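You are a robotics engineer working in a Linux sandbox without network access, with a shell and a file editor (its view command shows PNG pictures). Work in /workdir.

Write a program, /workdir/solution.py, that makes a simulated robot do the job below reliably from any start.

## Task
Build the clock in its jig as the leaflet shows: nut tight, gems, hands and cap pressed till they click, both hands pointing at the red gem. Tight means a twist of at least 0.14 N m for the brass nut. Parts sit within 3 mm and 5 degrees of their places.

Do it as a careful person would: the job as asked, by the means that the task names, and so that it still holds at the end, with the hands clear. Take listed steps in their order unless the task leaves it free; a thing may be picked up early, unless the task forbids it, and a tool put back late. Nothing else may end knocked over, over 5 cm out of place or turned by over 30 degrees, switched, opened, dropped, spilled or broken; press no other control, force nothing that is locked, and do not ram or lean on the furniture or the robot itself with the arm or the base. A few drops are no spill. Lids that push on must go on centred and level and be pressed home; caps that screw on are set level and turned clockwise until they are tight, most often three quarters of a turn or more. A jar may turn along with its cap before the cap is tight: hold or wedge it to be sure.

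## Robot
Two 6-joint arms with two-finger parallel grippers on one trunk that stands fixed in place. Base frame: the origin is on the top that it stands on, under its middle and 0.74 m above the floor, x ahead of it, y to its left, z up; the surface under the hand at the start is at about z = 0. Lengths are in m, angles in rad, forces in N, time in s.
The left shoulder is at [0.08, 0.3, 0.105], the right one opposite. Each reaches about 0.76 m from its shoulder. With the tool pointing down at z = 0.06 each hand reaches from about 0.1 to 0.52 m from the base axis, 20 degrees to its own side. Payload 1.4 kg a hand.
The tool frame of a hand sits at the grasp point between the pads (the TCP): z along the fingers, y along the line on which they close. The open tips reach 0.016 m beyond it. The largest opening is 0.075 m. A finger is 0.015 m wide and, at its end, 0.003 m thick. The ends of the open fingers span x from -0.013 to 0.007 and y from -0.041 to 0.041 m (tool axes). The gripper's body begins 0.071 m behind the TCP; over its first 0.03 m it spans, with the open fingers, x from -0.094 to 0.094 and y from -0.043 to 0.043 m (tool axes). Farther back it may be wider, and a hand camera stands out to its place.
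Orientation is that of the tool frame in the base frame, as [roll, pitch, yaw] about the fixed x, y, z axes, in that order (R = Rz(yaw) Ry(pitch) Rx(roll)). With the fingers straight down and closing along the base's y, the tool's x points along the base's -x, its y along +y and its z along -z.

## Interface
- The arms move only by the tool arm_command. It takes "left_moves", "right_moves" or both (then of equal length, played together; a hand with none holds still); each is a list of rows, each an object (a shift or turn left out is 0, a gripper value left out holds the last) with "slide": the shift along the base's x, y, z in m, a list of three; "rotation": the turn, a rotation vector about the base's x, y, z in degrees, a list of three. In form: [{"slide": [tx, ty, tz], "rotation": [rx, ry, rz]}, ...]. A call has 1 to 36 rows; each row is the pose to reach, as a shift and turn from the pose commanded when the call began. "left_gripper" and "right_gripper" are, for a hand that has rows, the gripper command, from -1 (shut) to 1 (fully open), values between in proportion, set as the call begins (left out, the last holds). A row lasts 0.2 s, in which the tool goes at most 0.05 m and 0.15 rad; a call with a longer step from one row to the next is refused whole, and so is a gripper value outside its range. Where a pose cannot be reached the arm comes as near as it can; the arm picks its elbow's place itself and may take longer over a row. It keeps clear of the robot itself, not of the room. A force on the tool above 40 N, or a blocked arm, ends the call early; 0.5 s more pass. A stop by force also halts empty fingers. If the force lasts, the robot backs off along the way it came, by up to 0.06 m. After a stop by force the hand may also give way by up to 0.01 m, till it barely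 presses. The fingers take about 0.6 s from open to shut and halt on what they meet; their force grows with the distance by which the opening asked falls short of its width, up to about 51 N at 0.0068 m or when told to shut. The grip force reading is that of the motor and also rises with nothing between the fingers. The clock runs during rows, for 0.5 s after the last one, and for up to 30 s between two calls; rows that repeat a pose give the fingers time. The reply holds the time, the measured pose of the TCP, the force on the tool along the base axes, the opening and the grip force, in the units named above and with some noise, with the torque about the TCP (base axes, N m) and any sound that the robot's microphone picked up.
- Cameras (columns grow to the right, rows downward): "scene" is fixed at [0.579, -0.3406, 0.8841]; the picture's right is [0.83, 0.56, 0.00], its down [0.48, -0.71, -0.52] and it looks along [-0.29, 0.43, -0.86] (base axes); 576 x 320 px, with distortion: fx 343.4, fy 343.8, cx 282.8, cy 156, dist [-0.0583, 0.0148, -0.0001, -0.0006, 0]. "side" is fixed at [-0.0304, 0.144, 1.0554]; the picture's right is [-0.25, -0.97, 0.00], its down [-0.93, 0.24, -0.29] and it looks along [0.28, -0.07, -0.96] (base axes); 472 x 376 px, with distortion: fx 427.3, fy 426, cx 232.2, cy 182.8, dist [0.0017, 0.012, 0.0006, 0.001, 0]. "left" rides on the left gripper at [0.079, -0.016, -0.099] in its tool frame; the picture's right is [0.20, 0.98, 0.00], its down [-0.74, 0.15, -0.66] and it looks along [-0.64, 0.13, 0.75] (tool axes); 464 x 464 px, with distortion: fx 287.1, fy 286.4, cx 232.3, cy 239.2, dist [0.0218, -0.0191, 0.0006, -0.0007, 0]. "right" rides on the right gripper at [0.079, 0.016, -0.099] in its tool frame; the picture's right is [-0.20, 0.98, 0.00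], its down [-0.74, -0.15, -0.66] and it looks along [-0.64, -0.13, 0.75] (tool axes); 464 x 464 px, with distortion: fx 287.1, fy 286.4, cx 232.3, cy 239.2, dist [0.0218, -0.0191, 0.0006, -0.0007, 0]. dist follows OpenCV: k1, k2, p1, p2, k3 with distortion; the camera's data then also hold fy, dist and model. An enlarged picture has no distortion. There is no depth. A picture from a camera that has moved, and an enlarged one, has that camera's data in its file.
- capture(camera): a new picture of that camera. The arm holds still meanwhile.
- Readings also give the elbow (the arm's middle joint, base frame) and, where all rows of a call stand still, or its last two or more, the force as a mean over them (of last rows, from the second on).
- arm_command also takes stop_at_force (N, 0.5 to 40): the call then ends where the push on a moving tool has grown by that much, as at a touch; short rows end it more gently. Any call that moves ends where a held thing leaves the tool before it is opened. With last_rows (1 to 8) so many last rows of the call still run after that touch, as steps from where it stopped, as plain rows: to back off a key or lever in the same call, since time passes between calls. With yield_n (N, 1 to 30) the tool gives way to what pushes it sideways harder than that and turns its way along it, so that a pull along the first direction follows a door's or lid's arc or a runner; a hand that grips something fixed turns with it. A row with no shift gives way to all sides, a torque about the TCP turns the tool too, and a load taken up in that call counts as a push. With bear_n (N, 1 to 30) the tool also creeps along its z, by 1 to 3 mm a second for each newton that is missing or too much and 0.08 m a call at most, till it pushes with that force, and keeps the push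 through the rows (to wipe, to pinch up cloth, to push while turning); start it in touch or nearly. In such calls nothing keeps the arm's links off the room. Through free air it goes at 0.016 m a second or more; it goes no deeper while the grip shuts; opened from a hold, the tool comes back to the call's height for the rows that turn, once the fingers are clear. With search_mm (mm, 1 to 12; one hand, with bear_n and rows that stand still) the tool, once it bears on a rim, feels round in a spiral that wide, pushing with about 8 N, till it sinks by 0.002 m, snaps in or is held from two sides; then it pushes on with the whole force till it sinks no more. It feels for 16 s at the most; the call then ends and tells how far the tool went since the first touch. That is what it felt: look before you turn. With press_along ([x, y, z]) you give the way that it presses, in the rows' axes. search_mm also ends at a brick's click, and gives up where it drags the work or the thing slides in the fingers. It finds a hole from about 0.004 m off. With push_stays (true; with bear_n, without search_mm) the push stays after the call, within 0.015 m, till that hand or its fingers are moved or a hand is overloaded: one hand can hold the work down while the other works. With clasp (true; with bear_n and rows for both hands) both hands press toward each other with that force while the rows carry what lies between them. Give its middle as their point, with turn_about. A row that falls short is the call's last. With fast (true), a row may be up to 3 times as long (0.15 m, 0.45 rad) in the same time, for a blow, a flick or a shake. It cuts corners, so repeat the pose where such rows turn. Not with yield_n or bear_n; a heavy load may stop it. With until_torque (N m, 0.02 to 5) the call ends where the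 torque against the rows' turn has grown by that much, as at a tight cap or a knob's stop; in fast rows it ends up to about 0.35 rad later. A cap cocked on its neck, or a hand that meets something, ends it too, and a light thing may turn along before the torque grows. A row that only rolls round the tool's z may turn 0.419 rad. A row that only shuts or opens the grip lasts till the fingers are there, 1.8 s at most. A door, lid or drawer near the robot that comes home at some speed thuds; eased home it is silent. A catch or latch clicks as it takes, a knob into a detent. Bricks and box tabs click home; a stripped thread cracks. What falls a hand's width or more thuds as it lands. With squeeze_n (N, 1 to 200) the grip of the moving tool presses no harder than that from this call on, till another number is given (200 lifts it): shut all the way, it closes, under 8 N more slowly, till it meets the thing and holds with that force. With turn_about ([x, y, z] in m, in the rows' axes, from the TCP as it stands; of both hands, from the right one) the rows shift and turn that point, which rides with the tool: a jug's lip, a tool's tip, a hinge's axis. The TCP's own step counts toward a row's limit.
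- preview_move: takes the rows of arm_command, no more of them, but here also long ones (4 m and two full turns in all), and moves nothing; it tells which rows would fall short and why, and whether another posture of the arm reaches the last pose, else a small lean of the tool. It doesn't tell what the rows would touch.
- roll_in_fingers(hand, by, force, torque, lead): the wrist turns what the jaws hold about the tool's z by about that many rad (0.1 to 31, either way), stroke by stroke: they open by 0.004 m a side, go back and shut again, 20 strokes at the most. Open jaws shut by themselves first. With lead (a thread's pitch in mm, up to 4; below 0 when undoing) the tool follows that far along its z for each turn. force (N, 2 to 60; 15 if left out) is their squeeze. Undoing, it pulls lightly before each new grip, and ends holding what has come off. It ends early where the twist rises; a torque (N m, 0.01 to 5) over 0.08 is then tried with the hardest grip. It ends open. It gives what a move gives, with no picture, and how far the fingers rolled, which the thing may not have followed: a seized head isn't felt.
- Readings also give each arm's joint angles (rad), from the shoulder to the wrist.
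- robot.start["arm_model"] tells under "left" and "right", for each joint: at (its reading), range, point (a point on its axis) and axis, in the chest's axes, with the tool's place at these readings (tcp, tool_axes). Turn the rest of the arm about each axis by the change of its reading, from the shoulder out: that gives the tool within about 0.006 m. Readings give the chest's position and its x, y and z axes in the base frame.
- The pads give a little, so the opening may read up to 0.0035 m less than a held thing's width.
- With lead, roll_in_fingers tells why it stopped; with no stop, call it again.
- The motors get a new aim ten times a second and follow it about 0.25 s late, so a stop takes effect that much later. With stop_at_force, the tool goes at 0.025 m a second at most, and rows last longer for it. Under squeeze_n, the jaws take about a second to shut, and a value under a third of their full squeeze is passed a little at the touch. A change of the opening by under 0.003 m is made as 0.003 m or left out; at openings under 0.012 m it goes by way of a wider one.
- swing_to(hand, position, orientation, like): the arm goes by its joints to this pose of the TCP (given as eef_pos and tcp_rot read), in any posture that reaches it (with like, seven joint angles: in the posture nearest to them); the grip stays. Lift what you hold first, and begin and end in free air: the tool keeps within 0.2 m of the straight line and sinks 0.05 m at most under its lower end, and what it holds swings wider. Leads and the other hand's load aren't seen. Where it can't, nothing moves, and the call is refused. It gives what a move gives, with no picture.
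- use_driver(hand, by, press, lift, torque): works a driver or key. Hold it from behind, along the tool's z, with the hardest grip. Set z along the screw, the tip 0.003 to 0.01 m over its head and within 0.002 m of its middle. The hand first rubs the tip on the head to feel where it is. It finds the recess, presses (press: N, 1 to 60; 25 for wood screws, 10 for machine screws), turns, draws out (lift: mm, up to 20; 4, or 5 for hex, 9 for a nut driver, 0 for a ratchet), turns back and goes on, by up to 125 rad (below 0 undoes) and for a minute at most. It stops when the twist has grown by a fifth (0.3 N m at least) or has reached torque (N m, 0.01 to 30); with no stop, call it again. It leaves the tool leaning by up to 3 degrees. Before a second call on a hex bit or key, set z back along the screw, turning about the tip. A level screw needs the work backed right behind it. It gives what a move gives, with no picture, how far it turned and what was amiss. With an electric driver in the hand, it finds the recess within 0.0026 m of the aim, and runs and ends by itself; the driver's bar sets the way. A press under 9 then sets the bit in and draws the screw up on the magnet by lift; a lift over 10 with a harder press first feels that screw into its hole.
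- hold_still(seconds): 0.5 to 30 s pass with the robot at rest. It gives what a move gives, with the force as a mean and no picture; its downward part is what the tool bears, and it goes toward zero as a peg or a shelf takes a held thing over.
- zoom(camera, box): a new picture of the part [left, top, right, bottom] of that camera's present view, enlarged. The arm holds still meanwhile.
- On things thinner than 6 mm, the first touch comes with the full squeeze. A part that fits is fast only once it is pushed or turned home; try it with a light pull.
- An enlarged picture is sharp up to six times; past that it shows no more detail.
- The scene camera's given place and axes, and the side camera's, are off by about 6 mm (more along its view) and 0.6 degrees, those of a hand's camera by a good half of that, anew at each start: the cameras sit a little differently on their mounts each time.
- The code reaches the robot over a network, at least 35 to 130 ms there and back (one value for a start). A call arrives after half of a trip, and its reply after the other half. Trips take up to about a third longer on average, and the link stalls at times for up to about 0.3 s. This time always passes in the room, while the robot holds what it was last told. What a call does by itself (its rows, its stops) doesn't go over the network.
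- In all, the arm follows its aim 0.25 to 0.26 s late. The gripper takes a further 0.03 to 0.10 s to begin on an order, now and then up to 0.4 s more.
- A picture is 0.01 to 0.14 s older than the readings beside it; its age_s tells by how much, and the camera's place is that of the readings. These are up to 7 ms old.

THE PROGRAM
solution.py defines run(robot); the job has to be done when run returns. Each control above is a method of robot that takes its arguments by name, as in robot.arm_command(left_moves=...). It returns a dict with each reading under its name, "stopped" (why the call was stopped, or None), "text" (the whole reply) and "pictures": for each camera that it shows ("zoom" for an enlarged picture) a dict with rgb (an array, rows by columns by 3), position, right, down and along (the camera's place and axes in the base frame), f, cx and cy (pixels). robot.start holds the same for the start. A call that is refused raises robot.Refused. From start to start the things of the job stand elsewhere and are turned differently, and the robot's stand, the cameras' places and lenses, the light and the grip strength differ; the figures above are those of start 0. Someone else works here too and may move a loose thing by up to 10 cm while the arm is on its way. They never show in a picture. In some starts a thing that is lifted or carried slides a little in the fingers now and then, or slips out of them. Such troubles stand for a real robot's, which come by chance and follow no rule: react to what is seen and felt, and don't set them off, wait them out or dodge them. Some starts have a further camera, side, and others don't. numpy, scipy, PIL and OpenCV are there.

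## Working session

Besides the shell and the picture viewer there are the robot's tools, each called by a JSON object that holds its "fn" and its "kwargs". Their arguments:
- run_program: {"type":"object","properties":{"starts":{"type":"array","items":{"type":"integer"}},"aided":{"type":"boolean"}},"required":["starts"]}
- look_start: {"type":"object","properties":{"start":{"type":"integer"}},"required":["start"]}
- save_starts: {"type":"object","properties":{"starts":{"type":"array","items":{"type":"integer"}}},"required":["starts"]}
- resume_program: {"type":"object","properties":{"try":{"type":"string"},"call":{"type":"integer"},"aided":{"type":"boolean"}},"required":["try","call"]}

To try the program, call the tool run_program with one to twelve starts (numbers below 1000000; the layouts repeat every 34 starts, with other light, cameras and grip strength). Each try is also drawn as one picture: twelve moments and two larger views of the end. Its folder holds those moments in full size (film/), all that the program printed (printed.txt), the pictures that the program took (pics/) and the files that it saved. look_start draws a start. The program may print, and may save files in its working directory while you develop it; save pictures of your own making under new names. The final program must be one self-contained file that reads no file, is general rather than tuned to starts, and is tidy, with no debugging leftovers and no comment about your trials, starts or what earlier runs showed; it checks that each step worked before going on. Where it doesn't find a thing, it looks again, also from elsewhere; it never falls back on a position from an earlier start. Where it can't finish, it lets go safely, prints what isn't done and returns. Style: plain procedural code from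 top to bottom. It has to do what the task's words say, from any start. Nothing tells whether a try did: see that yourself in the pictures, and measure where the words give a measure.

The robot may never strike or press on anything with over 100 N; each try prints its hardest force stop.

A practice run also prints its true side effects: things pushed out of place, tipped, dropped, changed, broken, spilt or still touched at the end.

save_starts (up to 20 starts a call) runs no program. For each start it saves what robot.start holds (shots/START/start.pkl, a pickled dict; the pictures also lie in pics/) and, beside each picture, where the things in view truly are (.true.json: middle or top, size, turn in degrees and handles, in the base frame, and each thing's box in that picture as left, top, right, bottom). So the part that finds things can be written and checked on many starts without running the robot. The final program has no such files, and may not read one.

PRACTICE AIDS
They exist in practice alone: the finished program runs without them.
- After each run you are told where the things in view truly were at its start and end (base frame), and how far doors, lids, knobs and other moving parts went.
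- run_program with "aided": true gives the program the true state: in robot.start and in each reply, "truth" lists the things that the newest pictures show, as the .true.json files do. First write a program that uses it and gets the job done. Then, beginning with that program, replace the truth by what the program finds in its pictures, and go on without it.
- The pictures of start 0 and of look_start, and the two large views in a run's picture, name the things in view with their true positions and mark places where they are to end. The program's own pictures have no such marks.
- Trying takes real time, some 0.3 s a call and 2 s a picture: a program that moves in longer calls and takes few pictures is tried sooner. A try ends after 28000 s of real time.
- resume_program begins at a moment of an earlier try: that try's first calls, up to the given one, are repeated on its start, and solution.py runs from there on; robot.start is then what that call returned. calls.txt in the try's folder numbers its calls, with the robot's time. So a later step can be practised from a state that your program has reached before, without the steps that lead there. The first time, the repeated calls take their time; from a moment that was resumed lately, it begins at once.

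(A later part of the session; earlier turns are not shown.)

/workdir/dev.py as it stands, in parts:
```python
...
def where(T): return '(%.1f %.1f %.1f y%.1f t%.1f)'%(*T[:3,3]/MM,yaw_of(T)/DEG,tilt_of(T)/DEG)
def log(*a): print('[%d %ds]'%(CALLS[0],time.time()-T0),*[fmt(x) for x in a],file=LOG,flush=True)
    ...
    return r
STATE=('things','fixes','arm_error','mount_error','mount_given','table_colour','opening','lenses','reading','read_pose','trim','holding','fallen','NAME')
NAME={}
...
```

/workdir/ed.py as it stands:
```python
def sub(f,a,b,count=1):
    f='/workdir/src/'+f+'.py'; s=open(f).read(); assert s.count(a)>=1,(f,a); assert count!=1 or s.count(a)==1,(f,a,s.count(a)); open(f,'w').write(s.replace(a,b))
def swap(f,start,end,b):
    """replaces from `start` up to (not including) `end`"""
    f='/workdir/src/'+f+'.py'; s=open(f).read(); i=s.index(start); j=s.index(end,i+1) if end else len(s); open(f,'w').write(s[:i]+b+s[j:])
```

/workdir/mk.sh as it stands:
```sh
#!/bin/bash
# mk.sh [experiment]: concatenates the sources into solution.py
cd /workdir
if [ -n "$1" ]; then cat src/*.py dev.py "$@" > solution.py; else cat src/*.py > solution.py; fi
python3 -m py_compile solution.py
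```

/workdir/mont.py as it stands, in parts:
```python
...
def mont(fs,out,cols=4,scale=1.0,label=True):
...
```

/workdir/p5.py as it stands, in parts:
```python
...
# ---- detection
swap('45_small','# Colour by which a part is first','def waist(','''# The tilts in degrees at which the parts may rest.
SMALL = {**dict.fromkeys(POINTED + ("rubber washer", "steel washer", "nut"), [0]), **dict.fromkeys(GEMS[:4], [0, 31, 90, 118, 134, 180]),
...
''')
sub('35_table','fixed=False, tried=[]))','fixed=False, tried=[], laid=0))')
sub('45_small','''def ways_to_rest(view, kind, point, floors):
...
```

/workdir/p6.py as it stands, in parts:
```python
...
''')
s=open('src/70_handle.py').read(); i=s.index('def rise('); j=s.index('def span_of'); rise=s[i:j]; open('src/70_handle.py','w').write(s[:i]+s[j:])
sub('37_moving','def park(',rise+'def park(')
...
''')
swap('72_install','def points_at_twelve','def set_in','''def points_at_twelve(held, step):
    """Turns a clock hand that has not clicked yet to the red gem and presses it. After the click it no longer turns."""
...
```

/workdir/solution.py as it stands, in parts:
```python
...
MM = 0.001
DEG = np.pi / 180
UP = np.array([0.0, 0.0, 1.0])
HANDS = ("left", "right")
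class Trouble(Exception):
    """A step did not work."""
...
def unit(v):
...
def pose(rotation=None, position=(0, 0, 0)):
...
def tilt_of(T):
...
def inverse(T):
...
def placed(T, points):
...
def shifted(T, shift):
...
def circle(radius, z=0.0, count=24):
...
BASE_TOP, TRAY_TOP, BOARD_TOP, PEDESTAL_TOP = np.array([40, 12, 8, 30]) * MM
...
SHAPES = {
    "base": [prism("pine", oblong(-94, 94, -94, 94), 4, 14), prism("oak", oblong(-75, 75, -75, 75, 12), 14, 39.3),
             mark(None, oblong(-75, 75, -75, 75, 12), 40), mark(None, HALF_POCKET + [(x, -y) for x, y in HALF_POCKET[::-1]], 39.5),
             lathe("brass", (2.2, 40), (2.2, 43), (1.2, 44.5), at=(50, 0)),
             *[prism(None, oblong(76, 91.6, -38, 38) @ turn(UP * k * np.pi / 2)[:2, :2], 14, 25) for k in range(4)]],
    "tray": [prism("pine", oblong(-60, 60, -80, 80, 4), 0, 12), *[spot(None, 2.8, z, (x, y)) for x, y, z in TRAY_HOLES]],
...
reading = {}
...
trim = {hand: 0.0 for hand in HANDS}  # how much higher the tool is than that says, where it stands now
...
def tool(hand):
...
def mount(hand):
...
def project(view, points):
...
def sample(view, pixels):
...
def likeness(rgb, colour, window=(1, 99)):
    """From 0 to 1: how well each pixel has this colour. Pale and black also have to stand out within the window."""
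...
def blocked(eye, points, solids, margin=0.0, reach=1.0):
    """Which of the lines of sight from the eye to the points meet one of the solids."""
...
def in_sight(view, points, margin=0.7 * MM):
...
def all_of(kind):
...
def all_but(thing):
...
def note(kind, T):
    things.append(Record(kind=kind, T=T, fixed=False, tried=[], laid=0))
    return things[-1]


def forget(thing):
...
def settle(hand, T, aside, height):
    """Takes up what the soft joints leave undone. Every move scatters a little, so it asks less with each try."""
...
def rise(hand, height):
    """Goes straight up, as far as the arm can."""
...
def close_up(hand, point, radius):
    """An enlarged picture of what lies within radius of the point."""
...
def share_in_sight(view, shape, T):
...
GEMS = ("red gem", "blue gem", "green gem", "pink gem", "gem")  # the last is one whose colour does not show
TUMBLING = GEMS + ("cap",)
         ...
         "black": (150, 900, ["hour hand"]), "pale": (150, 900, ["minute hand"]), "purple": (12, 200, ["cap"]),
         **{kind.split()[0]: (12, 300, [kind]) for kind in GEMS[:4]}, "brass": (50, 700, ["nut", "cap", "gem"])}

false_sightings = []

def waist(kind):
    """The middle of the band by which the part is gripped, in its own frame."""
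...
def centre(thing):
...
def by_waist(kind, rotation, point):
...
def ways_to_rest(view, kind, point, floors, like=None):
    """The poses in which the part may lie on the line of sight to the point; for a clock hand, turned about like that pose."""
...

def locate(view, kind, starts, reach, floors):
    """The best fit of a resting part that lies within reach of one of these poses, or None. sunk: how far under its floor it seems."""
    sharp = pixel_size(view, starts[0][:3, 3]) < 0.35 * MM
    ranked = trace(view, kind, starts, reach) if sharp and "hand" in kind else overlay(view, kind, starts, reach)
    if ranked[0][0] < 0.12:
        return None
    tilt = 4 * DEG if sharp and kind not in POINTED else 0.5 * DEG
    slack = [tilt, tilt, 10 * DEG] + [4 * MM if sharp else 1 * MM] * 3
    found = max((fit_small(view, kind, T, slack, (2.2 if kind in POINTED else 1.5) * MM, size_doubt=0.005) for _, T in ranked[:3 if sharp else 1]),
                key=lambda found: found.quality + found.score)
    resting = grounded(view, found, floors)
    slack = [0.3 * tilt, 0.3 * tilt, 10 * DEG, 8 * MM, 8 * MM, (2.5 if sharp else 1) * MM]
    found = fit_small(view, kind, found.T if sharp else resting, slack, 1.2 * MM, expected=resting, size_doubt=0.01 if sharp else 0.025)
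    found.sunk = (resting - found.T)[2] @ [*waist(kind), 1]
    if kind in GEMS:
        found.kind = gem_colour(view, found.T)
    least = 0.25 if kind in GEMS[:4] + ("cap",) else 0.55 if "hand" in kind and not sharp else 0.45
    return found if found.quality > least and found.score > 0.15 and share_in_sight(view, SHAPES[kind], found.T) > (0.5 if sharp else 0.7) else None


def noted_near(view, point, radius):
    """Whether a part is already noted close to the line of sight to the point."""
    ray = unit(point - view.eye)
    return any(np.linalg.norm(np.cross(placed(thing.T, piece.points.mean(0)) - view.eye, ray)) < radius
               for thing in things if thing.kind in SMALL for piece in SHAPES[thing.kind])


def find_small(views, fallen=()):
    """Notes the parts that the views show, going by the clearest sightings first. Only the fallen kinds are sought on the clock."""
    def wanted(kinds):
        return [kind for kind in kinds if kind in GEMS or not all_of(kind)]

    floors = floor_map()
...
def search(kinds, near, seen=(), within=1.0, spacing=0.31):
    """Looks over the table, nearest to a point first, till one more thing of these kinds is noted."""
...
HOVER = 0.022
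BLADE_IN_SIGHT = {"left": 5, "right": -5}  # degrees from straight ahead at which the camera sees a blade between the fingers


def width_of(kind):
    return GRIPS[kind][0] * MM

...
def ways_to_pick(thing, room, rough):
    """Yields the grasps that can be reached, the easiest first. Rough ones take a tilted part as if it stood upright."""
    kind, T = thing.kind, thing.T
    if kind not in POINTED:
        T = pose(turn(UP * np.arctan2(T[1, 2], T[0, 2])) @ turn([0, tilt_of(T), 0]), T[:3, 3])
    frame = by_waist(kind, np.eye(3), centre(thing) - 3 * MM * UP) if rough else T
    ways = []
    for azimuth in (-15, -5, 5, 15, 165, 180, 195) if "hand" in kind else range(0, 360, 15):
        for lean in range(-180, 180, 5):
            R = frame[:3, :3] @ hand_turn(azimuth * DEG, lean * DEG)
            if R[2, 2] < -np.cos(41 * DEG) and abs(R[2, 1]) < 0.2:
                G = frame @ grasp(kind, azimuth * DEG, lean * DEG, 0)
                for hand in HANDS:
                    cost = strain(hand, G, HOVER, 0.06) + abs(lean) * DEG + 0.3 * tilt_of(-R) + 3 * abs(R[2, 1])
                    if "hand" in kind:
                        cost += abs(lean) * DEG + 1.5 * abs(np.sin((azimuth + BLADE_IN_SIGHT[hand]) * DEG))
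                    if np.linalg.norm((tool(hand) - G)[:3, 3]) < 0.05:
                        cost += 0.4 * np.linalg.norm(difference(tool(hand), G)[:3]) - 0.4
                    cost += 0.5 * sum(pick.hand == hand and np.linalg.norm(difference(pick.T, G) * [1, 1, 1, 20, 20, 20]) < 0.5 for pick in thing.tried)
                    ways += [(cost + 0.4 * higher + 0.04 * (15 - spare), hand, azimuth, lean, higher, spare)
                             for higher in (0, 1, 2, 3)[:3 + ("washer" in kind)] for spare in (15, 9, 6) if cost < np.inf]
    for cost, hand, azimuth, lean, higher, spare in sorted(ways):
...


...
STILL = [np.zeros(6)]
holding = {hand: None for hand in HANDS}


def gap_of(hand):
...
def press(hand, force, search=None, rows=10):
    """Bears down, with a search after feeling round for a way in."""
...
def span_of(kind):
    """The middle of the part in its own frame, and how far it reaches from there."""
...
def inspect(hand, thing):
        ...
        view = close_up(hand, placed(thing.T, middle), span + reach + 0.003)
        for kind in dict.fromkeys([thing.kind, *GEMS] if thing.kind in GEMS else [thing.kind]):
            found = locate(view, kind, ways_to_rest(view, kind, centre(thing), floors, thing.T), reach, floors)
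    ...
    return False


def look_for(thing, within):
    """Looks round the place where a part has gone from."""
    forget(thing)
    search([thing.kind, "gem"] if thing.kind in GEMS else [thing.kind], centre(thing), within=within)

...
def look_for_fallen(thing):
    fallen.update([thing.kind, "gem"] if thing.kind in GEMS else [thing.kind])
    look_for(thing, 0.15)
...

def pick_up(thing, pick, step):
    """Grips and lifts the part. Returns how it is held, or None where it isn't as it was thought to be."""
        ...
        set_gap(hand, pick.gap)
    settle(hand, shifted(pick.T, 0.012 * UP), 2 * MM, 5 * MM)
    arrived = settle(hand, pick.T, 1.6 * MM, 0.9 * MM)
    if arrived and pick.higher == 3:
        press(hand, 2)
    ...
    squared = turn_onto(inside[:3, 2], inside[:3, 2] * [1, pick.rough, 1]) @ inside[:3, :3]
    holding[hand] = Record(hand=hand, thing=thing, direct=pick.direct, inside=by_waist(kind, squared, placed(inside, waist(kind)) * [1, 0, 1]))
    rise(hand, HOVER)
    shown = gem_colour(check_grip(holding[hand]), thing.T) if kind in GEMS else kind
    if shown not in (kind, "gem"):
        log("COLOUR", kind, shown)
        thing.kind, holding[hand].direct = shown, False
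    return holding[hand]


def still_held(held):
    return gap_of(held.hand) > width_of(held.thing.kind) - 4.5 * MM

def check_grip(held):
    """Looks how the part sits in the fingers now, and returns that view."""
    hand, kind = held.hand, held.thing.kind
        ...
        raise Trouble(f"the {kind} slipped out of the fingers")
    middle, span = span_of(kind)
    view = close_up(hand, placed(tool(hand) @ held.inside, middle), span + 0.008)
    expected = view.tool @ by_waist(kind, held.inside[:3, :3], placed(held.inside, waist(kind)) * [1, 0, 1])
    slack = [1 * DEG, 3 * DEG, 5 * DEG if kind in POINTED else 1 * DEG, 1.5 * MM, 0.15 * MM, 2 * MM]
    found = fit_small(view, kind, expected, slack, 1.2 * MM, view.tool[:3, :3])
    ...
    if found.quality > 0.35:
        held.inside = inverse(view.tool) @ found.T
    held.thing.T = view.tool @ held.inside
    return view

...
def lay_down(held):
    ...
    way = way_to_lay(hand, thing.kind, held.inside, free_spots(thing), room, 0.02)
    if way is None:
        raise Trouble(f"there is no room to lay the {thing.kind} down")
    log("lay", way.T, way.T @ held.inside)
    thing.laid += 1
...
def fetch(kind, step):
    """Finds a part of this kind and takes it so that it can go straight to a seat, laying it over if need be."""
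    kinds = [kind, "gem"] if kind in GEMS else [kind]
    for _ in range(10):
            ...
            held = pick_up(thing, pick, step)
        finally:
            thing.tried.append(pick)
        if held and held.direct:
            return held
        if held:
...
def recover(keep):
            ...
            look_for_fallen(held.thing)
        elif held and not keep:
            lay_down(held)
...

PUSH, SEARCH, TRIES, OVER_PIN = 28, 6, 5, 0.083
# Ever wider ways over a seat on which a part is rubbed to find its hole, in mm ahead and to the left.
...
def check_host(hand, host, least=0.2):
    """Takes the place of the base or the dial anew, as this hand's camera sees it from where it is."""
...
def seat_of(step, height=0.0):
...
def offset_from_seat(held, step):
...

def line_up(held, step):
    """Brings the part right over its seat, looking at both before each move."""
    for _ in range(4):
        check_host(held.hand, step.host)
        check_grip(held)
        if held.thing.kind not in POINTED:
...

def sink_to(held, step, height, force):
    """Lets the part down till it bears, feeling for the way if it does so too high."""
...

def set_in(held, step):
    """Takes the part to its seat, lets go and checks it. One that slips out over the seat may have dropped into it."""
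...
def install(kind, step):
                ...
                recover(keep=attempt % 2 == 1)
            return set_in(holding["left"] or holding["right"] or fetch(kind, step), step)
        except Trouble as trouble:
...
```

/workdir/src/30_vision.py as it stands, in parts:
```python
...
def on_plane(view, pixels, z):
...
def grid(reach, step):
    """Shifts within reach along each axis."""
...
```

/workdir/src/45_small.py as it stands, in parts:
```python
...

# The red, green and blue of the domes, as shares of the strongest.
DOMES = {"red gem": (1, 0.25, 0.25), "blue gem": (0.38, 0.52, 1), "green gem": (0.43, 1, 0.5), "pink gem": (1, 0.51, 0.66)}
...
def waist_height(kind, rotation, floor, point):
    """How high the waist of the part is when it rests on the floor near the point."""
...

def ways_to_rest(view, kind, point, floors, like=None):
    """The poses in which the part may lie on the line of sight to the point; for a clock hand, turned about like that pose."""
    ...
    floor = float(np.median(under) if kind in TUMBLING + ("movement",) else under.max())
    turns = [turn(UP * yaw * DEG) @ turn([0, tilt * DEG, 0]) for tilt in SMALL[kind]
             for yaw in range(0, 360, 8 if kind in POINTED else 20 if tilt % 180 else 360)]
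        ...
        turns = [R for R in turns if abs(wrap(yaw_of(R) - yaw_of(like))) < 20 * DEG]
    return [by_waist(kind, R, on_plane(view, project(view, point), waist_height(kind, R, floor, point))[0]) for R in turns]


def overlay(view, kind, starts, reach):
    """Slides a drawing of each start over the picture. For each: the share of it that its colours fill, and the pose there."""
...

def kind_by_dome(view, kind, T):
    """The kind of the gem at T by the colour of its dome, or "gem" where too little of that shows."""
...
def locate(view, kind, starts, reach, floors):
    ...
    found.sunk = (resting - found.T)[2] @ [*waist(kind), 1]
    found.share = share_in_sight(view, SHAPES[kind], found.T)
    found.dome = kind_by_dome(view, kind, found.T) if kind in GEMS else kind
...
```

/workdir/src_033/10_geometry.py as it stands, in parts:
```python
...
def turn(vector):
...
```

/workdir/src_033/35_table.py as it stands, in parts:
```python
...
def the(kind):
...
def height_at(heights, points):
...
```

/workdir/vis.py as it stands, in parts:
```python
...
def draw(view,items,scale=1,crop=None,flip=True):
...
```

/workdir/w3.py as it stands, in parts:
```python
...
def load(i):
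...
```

```bash
cd /workdir && cat > e1.py <<'E'
from ed import *
swap('45_small','# The red, green and blue of the domes','false_sightings = []','')
sub('45_small','["nut", "cap", "gem"])}\n\n','["nut", "gem"])}\n\n')
swap('45_small','def kind_by_dome','def locate','''def kind_by_dome(view, T):
    """The kind of the gem at T by the colour of its dome, or "gem" where that is in doubt."""
    dome = np.concatenate([circle(r * MM, z * MM) for r, z in ((7.1, 9.6), (6.2, 11.4), (4.6, 13), (2, 13.4))])
    points = placed(T, dome[~blocked(placed(inverse(T), view.eye), dome, SHAPES["gem"], -0.05 * MM)])
    points = points[in_sight(view, points)]
    rgb = sample(view, project(view, points)[None]) if len(points) else np.ones((1, 1, 3))
    rgb = rgb[likeness(rgb, "jewel") > 0.6]
    if len(rgb) < max(5, 0.3 * len(points)):
        return "gem"
    red, green, blue = np.median(rgb / rgb.max(1, keepdims=True), axis=0)
    if red < max(green, blue):
        return "green gem" if green > blue else "blue gem"
    paleness, doubt = 2 * blue - green - 0.54, 0.11 * np.sin(min(tilt_of(T), np.pi / 2))
    if paleness > doubt or any(thing.fixed for thing in all_of("red gem")):
        return "pink gem"
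    return "red gem" if paleness < -doubt else "gem"


''')
swap('45_small','    found.share = share_in_sight','def noted_near','''    if kind in GEMS:
        found.kind = kind_by_dome(view, found.T)
    if shiny:
        least, fill = 0.68 if centre(found)[2] > BASE_TOP and found.kind == "gem" else 0.5, 0.0
    else:
        least, fill = 0.25 if kind in GEMS[:4] + ("cap",) else 0.55 if "hand" in kind and not sharp else 0.45, 0.15
    return found if found.quality > least and found.score > fill and share_in_sight(view, SHAPES[kind], found.T) > (0.5 if sharp else 0.7) else None


def examine(view, thing, reach, floors):
    """The part that a close view shows within reach of the thing, or None. Gems and the cap may have been taken for each other."""
    fits = [locate(view, kind, ways_to_rest(view, kind, centre(thing), floors, thing.T), reach, floors)
            for kind in (("gem", "cap") if thing.kind in TUMBLING else (thing.kind,))]
    fits = [found for found in fits if found and found.quality > 0.4 and np.linalg.norm(centre(found) - centre(thing)) < 2 * reach]
    return max(fits, key=lambda found: found.quality + 0.5 * found.score, default=None)


''')
swap('70_handle','        for kind in dict.fromkeys([thing.kind, *GEMS]','def look_for(','''        found = examine(view, thing, reach, floors)
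        twins = [twin for twin in all_but(thing) if found and twin.kind in TUMBLING
                 and (np.linalg.norm(centre(twin) - centre(found)) < 0.011 or twin.kind == found.kind == "cap")]
        if found and not any(twin.fixed for twin in twins):
            log("inspect", hand, found.kind, found.T, "q", found.quality, "s", found.score, "moved", (centre(found) - centre(thing)) / MM, "sunk", found.sunk / MM)
            if not (found.kind == "gem" and thing.kind in GEMS and tilt_of(found.T) > 45 * DEG):
                thing.kind = found.kind
            trim[hand] += found.sunk
            thing.T = shifted(found.T, found.sunk * UP)
            for twin in twins:
                forget(twin)
            return True
        log("inspect failed", thing.kind, found and (found.quality, found.score))
    return False


def look_alikes(kind):
    return [kind, "gem"] if kind in TUMBLING else [kind]


''')
sub('70_handle','search([thing.kind, "gem"] if thing.kind in GEMS else [thing.kind], centre(thing), within=within)','search(look_alikes(thing.kind), centre(thing), within=within)')
sub('70_handle','fallen.update([thing.kind, "gem"] if thing.kind in GEMS else [thing.kind])','fallen.update(look_alikes(thing.kind))')
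sub('70_handle','kinds = [kind, "gem"] if kind in GEMS else [kind]','kinds = look_alikes(kind)')
# pick: tolerate the floor
sub('70_handle','def pick_up(thing','''def come_down(hand, T):
    """Takes the fingers down round a part. Tips that meet the floor when they are nearly there rest on it lightly."""
    settle(hand, shifted(T, 0.012 * UP), 2 * MM, 5 * MM)
    try:
        return settle(hand, T, 1.6 * MM, 0.9 * MM)
    except Trouble:
        if np.linalg.norm((tool(hand) - T)[:3, 3]) > 4 * MM:
            raise
    press(hand, 1)
    return True


def pick_up(thing''')
sub('70_handle','''    settle(hand, shifted(pick.T, 0.012 * UP), 2 * MM, 5 * MM)
    arrived = settle(hand, pick.T, 1.6 * MM, 0.9 * MM)
''','''    arrived = come_down(hand, pick.T)
''')
swap('70_handle','    shown = gem_colour','def still_held','''    check_grip(holding[hand])
    return holding[hand]


''')
sub('70_handle','''    return gap_of(held.hand) > width_of(held.thing.kind) - 4.5 * MM''','''    """The movement may also hang by the thinner parts of its shaft."""
    return gap_of(held.hand) > (0.5 * MM if held.thing.kind == "movement" else width_of(held.thing.kind) - 4.5 * MM)''')
sub('70_handle','''    middle, span = span_of(kind)
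    view = close_up(hand, placed(tool(hand) @ held.inside, middle), span + 0.008)
    expected = view.tool @ by_waist(kind, held.inside[:3, :3], placed(held.inside, waist(kind)) * [1, 0, 1])
''','''    if kind == "movement" and gap_of(hand) < 5.5 * MM and not held.slid:
        held.inside, held.direct, held.slid = held.inside @ pose(None, -0.02 * UP), False, True
        raise Trouble("the movement has slid down in the fingers")
    middle, span = span_of(kind)
    view = close_up(hand, placed(tool(hand) @ held.inside, middle), span + 0.008)
    error = depth_error.get(hand, np.zeros(3))
    expected = view.tool @ by_waist(kind, held.inside[:3, :3], (placed(held.inside, waist(kind)) + error) * [1, 0, 1])
''')
sub('70_handle','''        held.inside = inverse(view.tool) @ found.T
    held.thing.T = view.tool @ held.inside
    return view''','''        held.inside = shifted(inverse(view.tool) @ found.T, -error)
    held.thing.T = view.tool @ held.inside''')
sub('70_handle','''"""Looks how the part sits in the fingers now, and returns that view."""''','''"""Looks how the part sits in the fingers now."""''')
sub('70_handle','holding = {hand: None for hand in HANDS}\n','holding = {hand: None for hand in HANDS}\ndepth_error = {}  # for each hand that has been gauged: how far from its true place the camera sees a gripped part, in the tool frame\n')
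sub('70_handle','Record(hand=hand, thing=thing, direct=pick.direct, inside','Record(hand=hand, thing=thing, direct=pick.direct, slid=False, inside')
sub('70_handle','''        finally:
            thing.tried.append(pick)
''','''        finally:
            if not any(holding.values()):
                failed_picks.append(pick)
''')
sub('60_plan','for pick in thing.tried)','for pick in failed_picks)')
sub('60_plan','''blade between the fingers

''','''blade between the fingers

failed_picks = []

''')
sub('35_table',', tried=[], laid=0',', laid=0')
sub('70_handle','elif held and not keep:','elif held and not (keep and held.direct):')
sub('72_install','''    if way is None:
        raise Trouble(f"the {thing.kind} cannot''','''    if way is None:
        held.direct = False
        raise Trouble(f"the {thing.kind} cannot''')
sub('72_install','def sink_to(','''def gauge_depth(held, step):
    """Stands the gem's stem on the dial beside its hole. The height at which it then shows tells how the camera misjudges distance."""
    hand = held.hand
    inward = -7 * MM * unit((seat_of(step) - step.host.T)[:3, 3] * [1, 1, 0])
    settle(hand, shifted(seat_of(step, step.entry + 4 * MM), inward) @ inverse(held.inside), 1.5 * MM, 2 * MM)
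    press(hand, 3)
    check_host(hand, step.host)
    check_grip(held)
    sight = unit(placed(held.inside, waist(held.thing.kind)) - mount(hand)[:3, 3])
    too_high = np.clip(offset_from_seat(held, step)[2] - step.entry, -3 * MM, 3 * MM)
    log("gauge", hand, offset_from_seat(held, step) / MM, reading[hand + "_contact_force"])
    change = sight * too_high / (tool(hand)[2, :3] @ sight)
    depth_error[hand] = depth_error.get(hand, 0) + change
    held.inside = shifted(held.inside, -change)
    rise(hand, 5 * MM)


def sink_to(''')
sub('72_install','''        line_up(held, step)
        step.lower''','''        line_up(held, step)
        if thing.kind in GEMS and (hand not in depth_error or missed):
            gauge_depth(held, step)
            line_up(held, step)
        step.lower''')
sub('72_install','def set_in(held, step):','def set_in(held, step, missed):')
sub('72_install','or fetch(kind, step), step)','or fetch(kind, step), step, attempt > 1)')
sub('72_install','TRIES, OVER_PIN = 28, 6, 5, 0.083','TRIES, OVER_PIN = 28, 6, 6, 0.083')
E
python3 e1.py && sed -i "s/'holding','fallen','NAME')/'holding','fallen','depth_error','failed_picks','false_sightings','NAME')/; /t.tried=/d" dev.py && cat >> dev.py <<'E'
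plain_run=run
def run(r):
    try: plain_run(r)
    except Exception as e:
        log('CRASH',traceback.format_exc()); print('CRASH',repr(e)[:200],NAME)
E
sed -i 's/^def RUN.*/def RUN(v,kind,p,reach,floors): return vis.examine(v,Record(kind=kind,T=pose(None,p-waist(kind))),reach,floors)/' w3.py
./mk.sh none.py && python3 lint.py solution.py; cat none.py; (time python3 w3.py res2.pkl "pickle.load(open('ids.pkl','rb'))") 2>&1 | head -3
```

```text
undefined BLOB in resume
unused globals ['_', 'go_on']

543 108 none; mean time 0.7117143489598788

real	3m16.738s
```

```bash
cd /workdir && python3 w6.py res2.pkl "f is None" 130 120
```

```text
108
```

View /workdir/v/a.png

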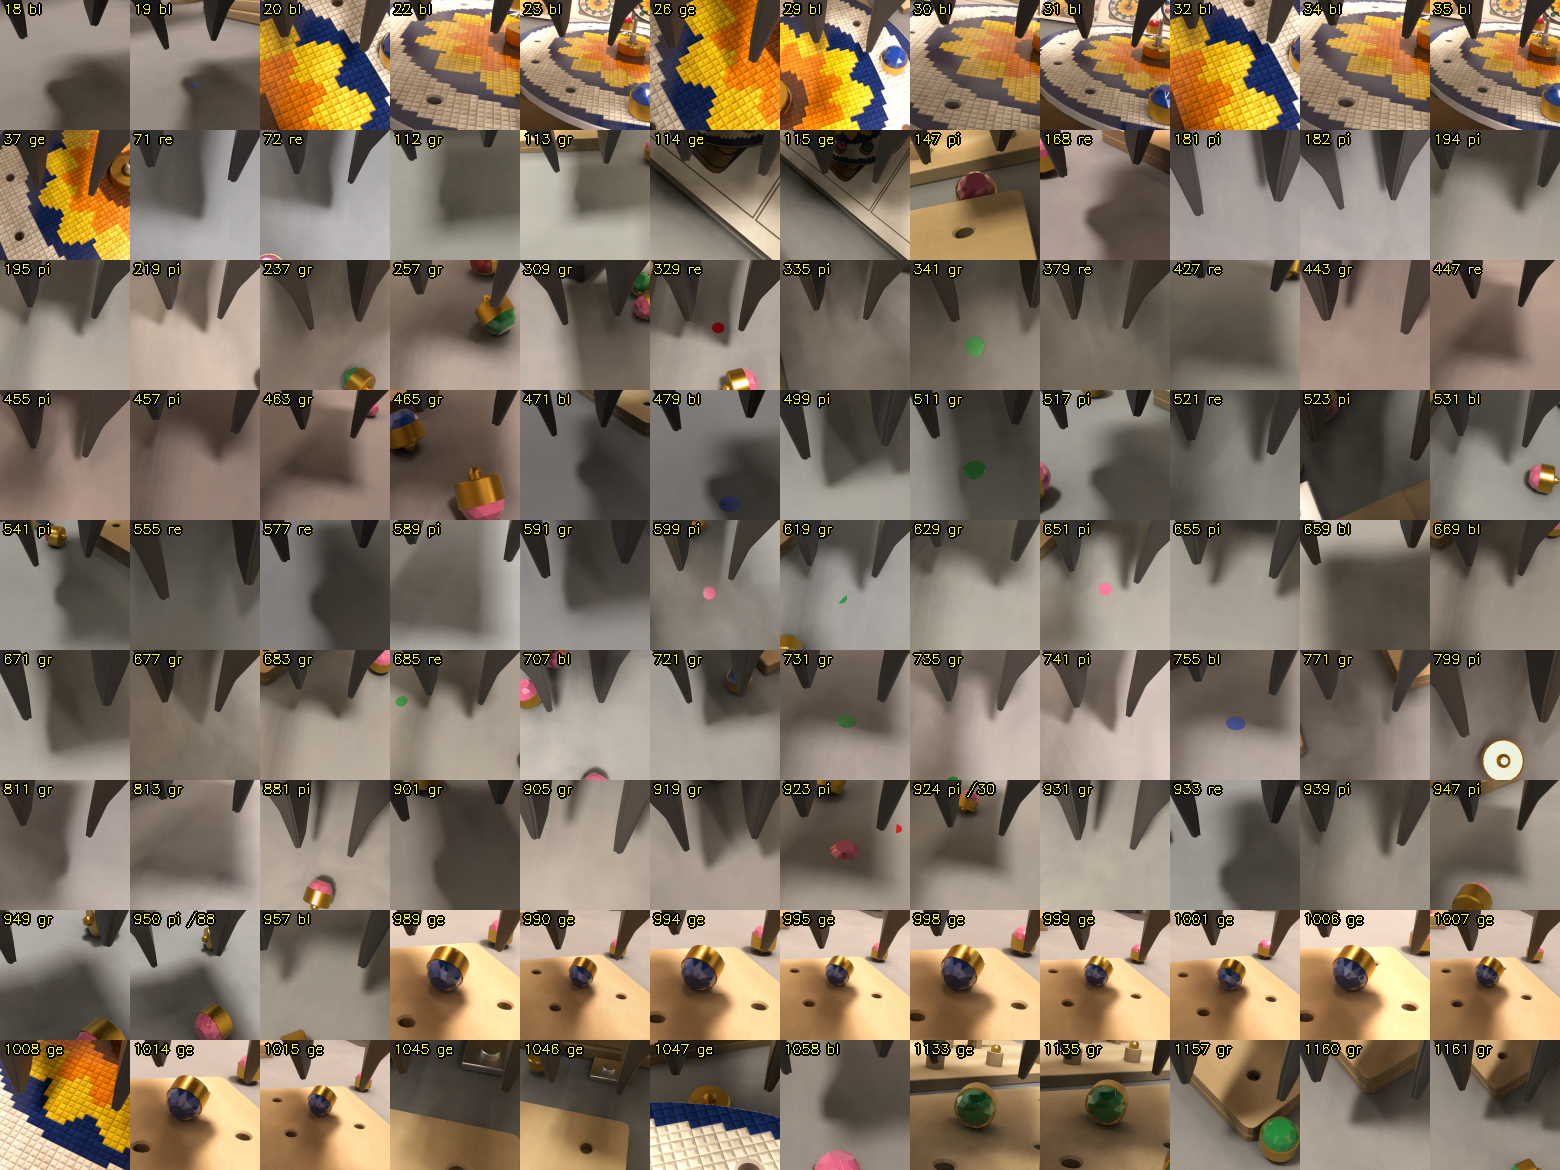

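```bash
cd /workdir && cat > x3.py <<'E'
from w3 import *
R1={i:f for i,f,_ in pickle.load(open('res1.pkl','rb'))}
for i in (989,990,994,998,1006,1014,1133,1135,147):
    f=R1[i][0]; o,v,floors,p,reach=load(i)
    print(i,f and (round(f.quality,2),round(float(f.score),2),round(f.share,2),f.dome,where(f.T),round(f.sunk/MM,1),(centre(f)-p)/MM),reach,o['run'],o['n'])
E
python3 x3.py; python3 w6.py res1.pkl "i in (989,990,994,998,1006,1014,1133,1135,147)" 170
```

```text
989 (0.32, -0.16, np.float64(1.0), 'blue gem', '(285.2 62.9 13.6 y128.0 t32.2)', np.float64(2.5), array([10.51,  4.95, -0.03])) 0.013 033_start10 599
990 (0.35, -0.15, np.float64(1.0), 'blue gem', '(285.0 63.2 13.6 y126.0 t31.4)', np.float64(2.5), array([9.43, 7.06, 0.05])) 0.026 033_start10 600
994 (0.31, -0.14, np.float64(1.0), 'blue gem', '(283.3 62.2 14.1 y108.0 t30.6)', np.float64(2.0), array([11.3 ,  4.65,  0.58])) 0.013 033_start10 715
998 (0.32, -0.14, np.float64(1.0), 'blue gem', '(283.9 62.8 13.8 y115.6 t31.7)', np.float64(2.3), array([11.51,  4.45,  0.24])) 0.013 033_start10 830
1006 (0.28, -0.18, np.float64(1.0), 'blue gem', '(284.5 63.7 14.6 y110.4 t29.8)', np.float64(1.5), array([11.1 ,  5.58,  1.07])) 0.013 033_start10 1044
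1014 (0.32, -0.16, np.float64(1.0), 'blue gem', '(284.1 62.7 14.0 y118.8 t31.5)', np.float64(2.1), array([9.66, 5.43, 0.46])) 0.013 033_start10 1268
1133 (0.47, 0.56, np.float64(1.0), 'green gem', '(342.0 0.4 11.5 y-41.4 t90.9)', np.float64(-3.4), array([-9.67,  6.57,  6.44])) 0.013 033_start25 1024
1135 (0.52, 0.64, np.float64(1.0), 'green gem', '(326.3 12.4 17.6 y115.8 t89.8)', np.float64(2.4), array([-22.97,  14.49,  12.58])) 0.013 033_start25 1040
147 (0.49, 0.18, np.float64(1.0), 'pink gem', '(355.4 -270.9 3.3 y-157.9 t31.0)', np.float64(0.8), array([-3.44, -1.01,  1.7 ])) 0.013 031_start19 577
9
```

View /workdir/v/a.png

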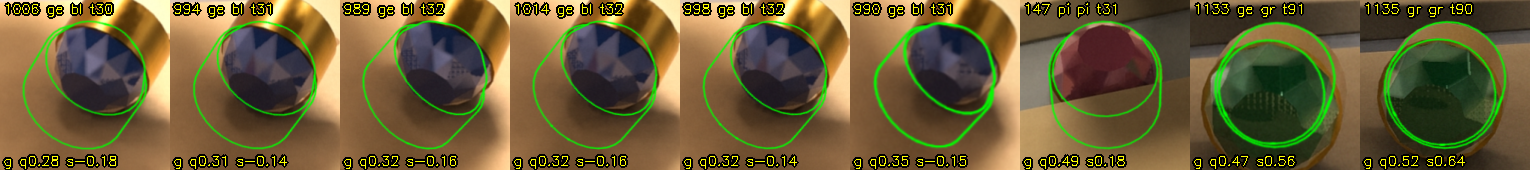

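```bash
cd /workdir && cat > x4.py <<'E'
from w3 import *
ims=[]
for i in (989,1133,1135):
    o,v,floors,p,reach=load(i)
    print(i,p/MM,[(k,where(T)) for k,T in o['big'] if k in('tray','board')],[(t.get('name'),t.get('centre'),t.get('tilt')) for t in o['truth']][:6],v.eye/MM)
    st=ways_to_rest(v,'gem',p,floors); r=overlay(v,'gem',st,reach)
    print([(round(float(s),2),round(tilt_of(T)/DEG)) for s,T in r[:30]])
    im=draw(v,[(SHAPES['tray'],the('tray').T)]); ims.append(cv2.resize(im,(300,300)))
    for c in ('brass','jewel'): ims.append(cv2.resize(cv2.cvtColor((likeness(v.rgb,c)*255).astype(np.uint8)[::-1,::-1],cv2.COLOR_GRAY2BGR),(300,300)))
mont(ims,'v/a.png',3)
E
python3 x4.py
```

```text
989 [273.35  59.66  17.  ] [('tray', '(297.1 98.3 0.0 y-0.7 t0.0)'), ('board', '(460.4 80.9 0.0 y-0.7 t0.0)')] [('centre cap', [0.438, -0.054, 0.006], 0), ('green gem', [0.204, 0.158, 0.008], 31), ('pink gem', [0.372, 0.087, 0.008], 31), ('blue gem', [0.337, 0.253, 0.049], 0), ('green gem', [0.367, -0.018, 0.008], 31), ('pink gem', [0.206, -0.002, 0.009], 0)] [342.14 177.65  84.44]
[(0.6, 134), (0.6, 118), (0.6, 134), (0.59, 134), (0.59, 118), (0.59, 134), (0.59, 134), (0.58, 118), (0.58, 118), (0.58, 90), (0.57, 118), (0.57, 90), (0.57, 90), (0.54, 118), (0.52, 90), (0.52, 134), (0.52, 90), (0.52, 134), (0.51, 118), (0.5, 118), (0.46, 134), (0.43, 118), (0.42, 118), (0.42, 180), (0.4, 90), (0.4, 90), (0.39, 134), (0.39, 31), (0.38, 134), (0.38, 134)]
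1133 [348.83  -3.37   5.  ] [('tray', '(281.8 -11.6 0.0 y-1.1 t0.0)'), ('board', '(438.9 -42.3 0.0 y1.7 t0.0)')] [('centre cap', [0.395, -0.174, 0.006], 0), ('green gem', [0.298, 0.165, 0.049], 0), ('pink gem', [0.23, -0.141, 0.008], 31), ('blue gem', [0.261, 0.232, 0.049], 0), ('green gem', [0.268, 0.036, 0.02], 90), ('pink gem', [0.243, -0.124, 0.008], 90)] [202.84 104.94  67.63]
[(0.56, 90), (0.51, 90), (0.47, 90), (0.36, 118), (0.36, 31), (0.34, 31), (0.32, 31), (0.31, 118), (0.31, 90), (0.31, 90), (0.28, 31), (0.28, 118), (0.25, 31), (0.18, 31), (0.16, 118), (0.15, 134), (0.12, 118), (0.12, 90), (0.11, 31), (0.11, 134), (0.11, 134), (0.09, 90), (0.05, 31), (-0.0, 134), (-0.01, 134), (-0.01, 0), (-0.03, 31), (-0.06, 118), (-0.08, 118), (-0.1, 31)]
1135 [346.24   0.61   5.  ] [('tray', '(281.8 -11.6 0.0 y-1.1 t0.0)'), ('board', '(438.9 -42.3 0.0 y1.7 t0.0)')] [('green gem', [0.298, 0.165, 0.049], 0), ('pink gem', [0.23, -0.141, 0.008], 31), ('blue gem', [0.261, 0.232, 0.049], 0), ('green gem', [0.268, 0.036, 0.02], 90), ('pink gem', [0.243, -0.124, 0.008], 90), ('blue gem', [0.336, 0.155, 0.049], 0)] [199.75 100.71  70.13]
[(0.58, 90), (0.5, 90), (0.46, 90), (0.38, 118), (0.36, 31), (0.36, 31), (0.33, 118), (0.33, 90), (0.32, 31), (0.31, 90), (0.31, 118), (0.29, 31), (0.23, 31), (0.2, 31), (0.17, 134), (0.15, 118), (0.14, 118), (0.13, 90), (0.13, 134), (0.12, 31), (0.11, 134), (0.08, 90), (0.07, 31), (0.02, 134), (0.0, 134), (-0.01, 0), (-0.02, 31), (-0.06, 118), (-0.06, 118), (-0.07, 31)]
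```

View /workdir/v/a.png

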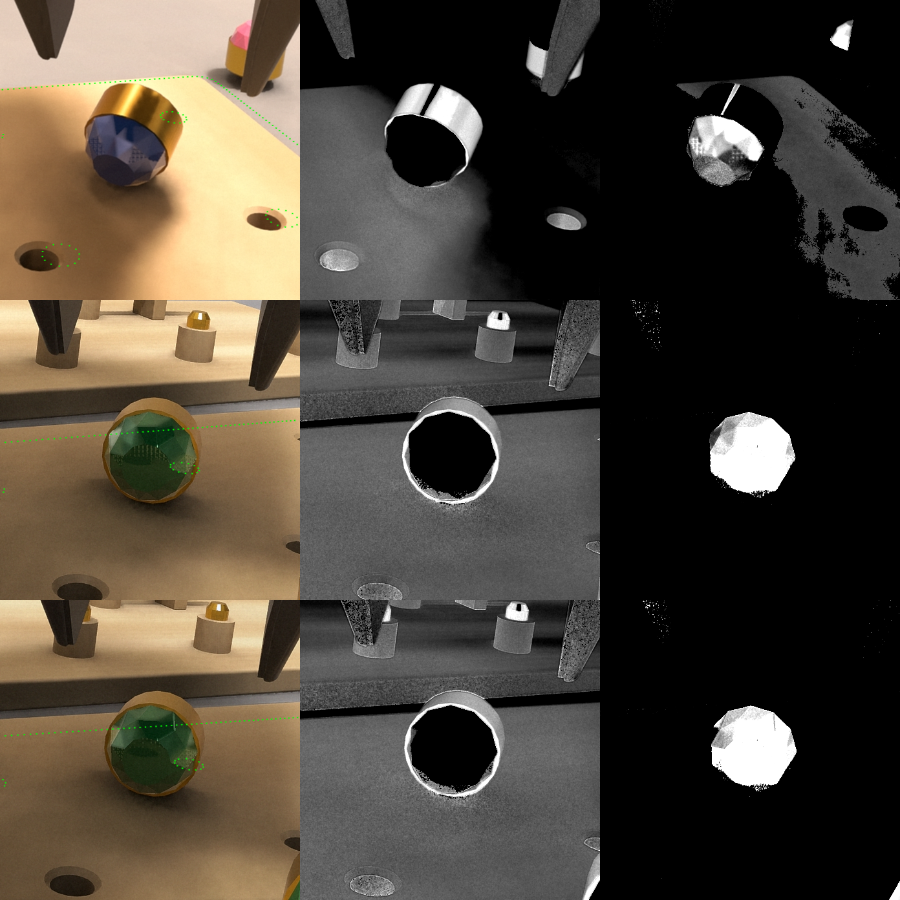

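```bash
cd /workdir && cat > e2.py <<'E'
from ed import *
swap('45_small','def ways_to_rest','    turns = [turn(UP * yaw','''def floors_behind(view, kind, point, floors):
    """The heights of the floors on which the part may rest if it lies on the line of sight to the point."""
    def under(point, reach=5 * MM):
        return height_at(floors, point + grid([reach, reach, 0], 5 * MM))

    if kind not in TUMBLING:
        return [np.median(under(point)) if kind == "movement" else under(point).max()]
    met = [floor for floor in np.unique(under(point, 0.03))
           if abs(floor + 7 * MM - point[2]) < 0.026 and floor in under(on_plane(view, project(view, point), floor + 7 * MM))]
    return met or [np.median(under(point))]


def ways_to_rest(view, kind, point, floors, like=None):
    """The poses in which the part may lie on the line of sight to the point; for a clock hand, turned about like that pose."""
''')
sub('45_small','''    return [by_waist(kind, R, on_plane(view, project(view, point), waist_height(kind, R, floor, point))[0]) for R in turns]''',
'''    return [by_waist(kind, R, on_plane(view, project(view, point), waist_height(kind, R, floor, point))[0])
            for floor in floors_behind(view, kind, point, floors) for R in turns]''')
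sub('45_small','''    if shiny:
        by_tilt''','''    if shiny:
        ranked = overlay(view, kind, ways_to_rest(view, kind, placed(ranked[0][1], waist(kind)), floors), 6 * MM)
        by_tilt''')
E
python3 e2.py; (time python3 w3.py res3.pkl "pickle.load(open('ids.pkl','rb'))") 2>&1 | head -3; cat > x5.py <<'E'
from w3 import *
A={i:f for i,f,_ in pickle.load(open(sys.argv[1],'rb'))}; B={i:f for i,f,_ in pickle.load(open(sys.argv[2],'rb'))}
d=[i for i in A if (A[i] is None)!=(B[i] is None) or A[i] and (A[i].kind!=B[i].kind or abs(tilt_of(A[i].T)-tilt_of(B[i].T))>10*DEG or np.linalg.norm(centre(A[i])+A[i].sunk*UP-centre(B[i])-B[i].sunk*UP)>2*MM)]
print(d); pickle.dump(d,open('d.pkl','wb'))
for i in d: print(i,*[f and '%s t%.0f q%.2f s%.2f z%.0f sunk%.1f |'%(f.kind,tilt_of(f.T)/DEG,f.quality,f.score,centre(f)[2]/MM,f.sunk/MM) for f in (A[i],B[i])])
E
python3 x5.py res2.pkl res3.pkl;  python3 w6.py res3.pkl "i in pickle.load(open('d.pkl','rb'))" 130
```

```text
543 109 none; mean time 1.0903685365153502

real	4m59.060s
[21, 24, 25, 26, 27, 28, 33, 36, 115, 130, 169, 229, 257, 336, 484, 531, 595, 779, 799, 817, 881, 892, 947, 950, 988, 993, 996, 1004, 1005, 1008, 1048, 1124, 1134, 1136, 1178, 1194]
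21 cap t179 q0.51 s0.70 z54 sunk-0.7 | None
24 cap t125 q0.52 s0.74 z51 sunk1.5 | None
25 cap t180 q0.53 s0.53 z52 sunk0.8 | None
26 None cap t125 q0.53 s0.78 z51 sunk1.2 |
27 cap t125 q0.51 s0.75 z54 sunk-1.9 | None
28 cap t125 q0.55 s0.63 z53 sunk-0.9 | None
33 cap t180 q0.53 s0.73 z53 sunk0.4 | None
36 cap t125 q0.51 s0.78 z53 sunk-0.7 | None
115 None cap t90 q0.58 s0.07 z6 sunk0.9 |
130 pink gem t90 q0.70 s0.86 z8 sunk0.3 | blue gem t117 q0.75 s0.81 z6 sunk3.0 |
169 pink gem t1 q0.80 s0.66 z8 sunk-0.3 | None
229 gem t134 q0.55 s0.31 z6 sunk3.6 | gem t177 q0.92 s0.32 z5 sunk4.3 |
257 None green gem t117 q0.55 s0.75 z7 sunk2.4 |
336 pink gem t88 q0.83 s0.86 z9 sunk-0.7 | green gem t31 q0.72 s0.88 z7 sunk0.6 |
484 blue gem t89 q0.81 s0.83 z9 sunk-1.2 | None
531 None pink gem t89 q0.76 s0.85 z7 sunk1.4 |
595 gem t120 q0.50 s0.36 z1 sunk7.6 | gem t176 q0.94 s0.42 z-0 sunk9.5 |
779 gem t179 q0.89 s0.03 z3 sunk6.6 | green gem t3 q0.55 s0.46 z4 sunk3.6 |
799 None gem t177 q0.93 s0.41 z0 sunk9.3 |
817 pink gem t1 q0.77 s0.64 z18 sunk-1.9 | pink gem t12 q0.82 s0.65 z16 sunk-0.2 |
881 None pink gem t90 q0.75 s0.84 z8 sunk-0.4 |
892 gem t118 q0.53 s0.91 z8 sunk1.2 | gem t118 q0.68 s0.95 z9 sunk-0.4 |
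947 None gem t134 q0.55 s0.64 z3 sunk6.2 |
950 None pink gem t89 q0.75 s0.88 z7 sunk0.9 |
988 cap t126 q0.68 s0.85 z28 sunk-8.1 | gem t132 q0.58 s0.96 z19 sunk2.8 |
993 cap t125 q0.69 s0.86 z27 sunk-7.7 | gem t133 q0.58 s0.92 z20 sunk1.5 |
996 blue gem t118 q0.63 s0.71 z18 sunk2.6 | blue gem t115 q0.76 s0.72 z20 sunk0.6 |
1004 blue gem t118 q0.64 s0.69 z19 sunk2.2 | blue gem t115 q0.76 s0.72 z21 sunk0.3 |
1005 blue gem t118 q0.69 s0.69 z19 sunk2.4 | blue gem t114 q0.79 s0.70 z21 sunk0.3 |
1008 None cap t125 q0.51 s0.81 z54 sunk-2.5 |
1048 blue gem t90 q0.52 s0.58 z12 sunk-3.8 | None
1124 gem t177 q0.94 s0.41 z-1 sunk9.9 | cap t177 q0.95 s0.38 z19 sunk-10.5 |
1134 green gem t90 q0.51 s0.61 z18 sunk2.0 | green gem t91 q0.81 s0.57 z21 sunk-0.6 |
1136 green gem t90 q0.51 s0.64 z18 sunk1.9 | green gem t91 q0.80 s0.59 z21 sunk-1.3 |
1178 pink gem t1 q0.75 s0.60 z50 sunk2.4 | cap t179 q0.59 s0.77 z51 sunk2.0 |
1194 red gem t117 q0.66 s0.73 z21 sunk0.2 | red gem t118 q0.64 s0.77 z20 sunk1.0 |
36
```

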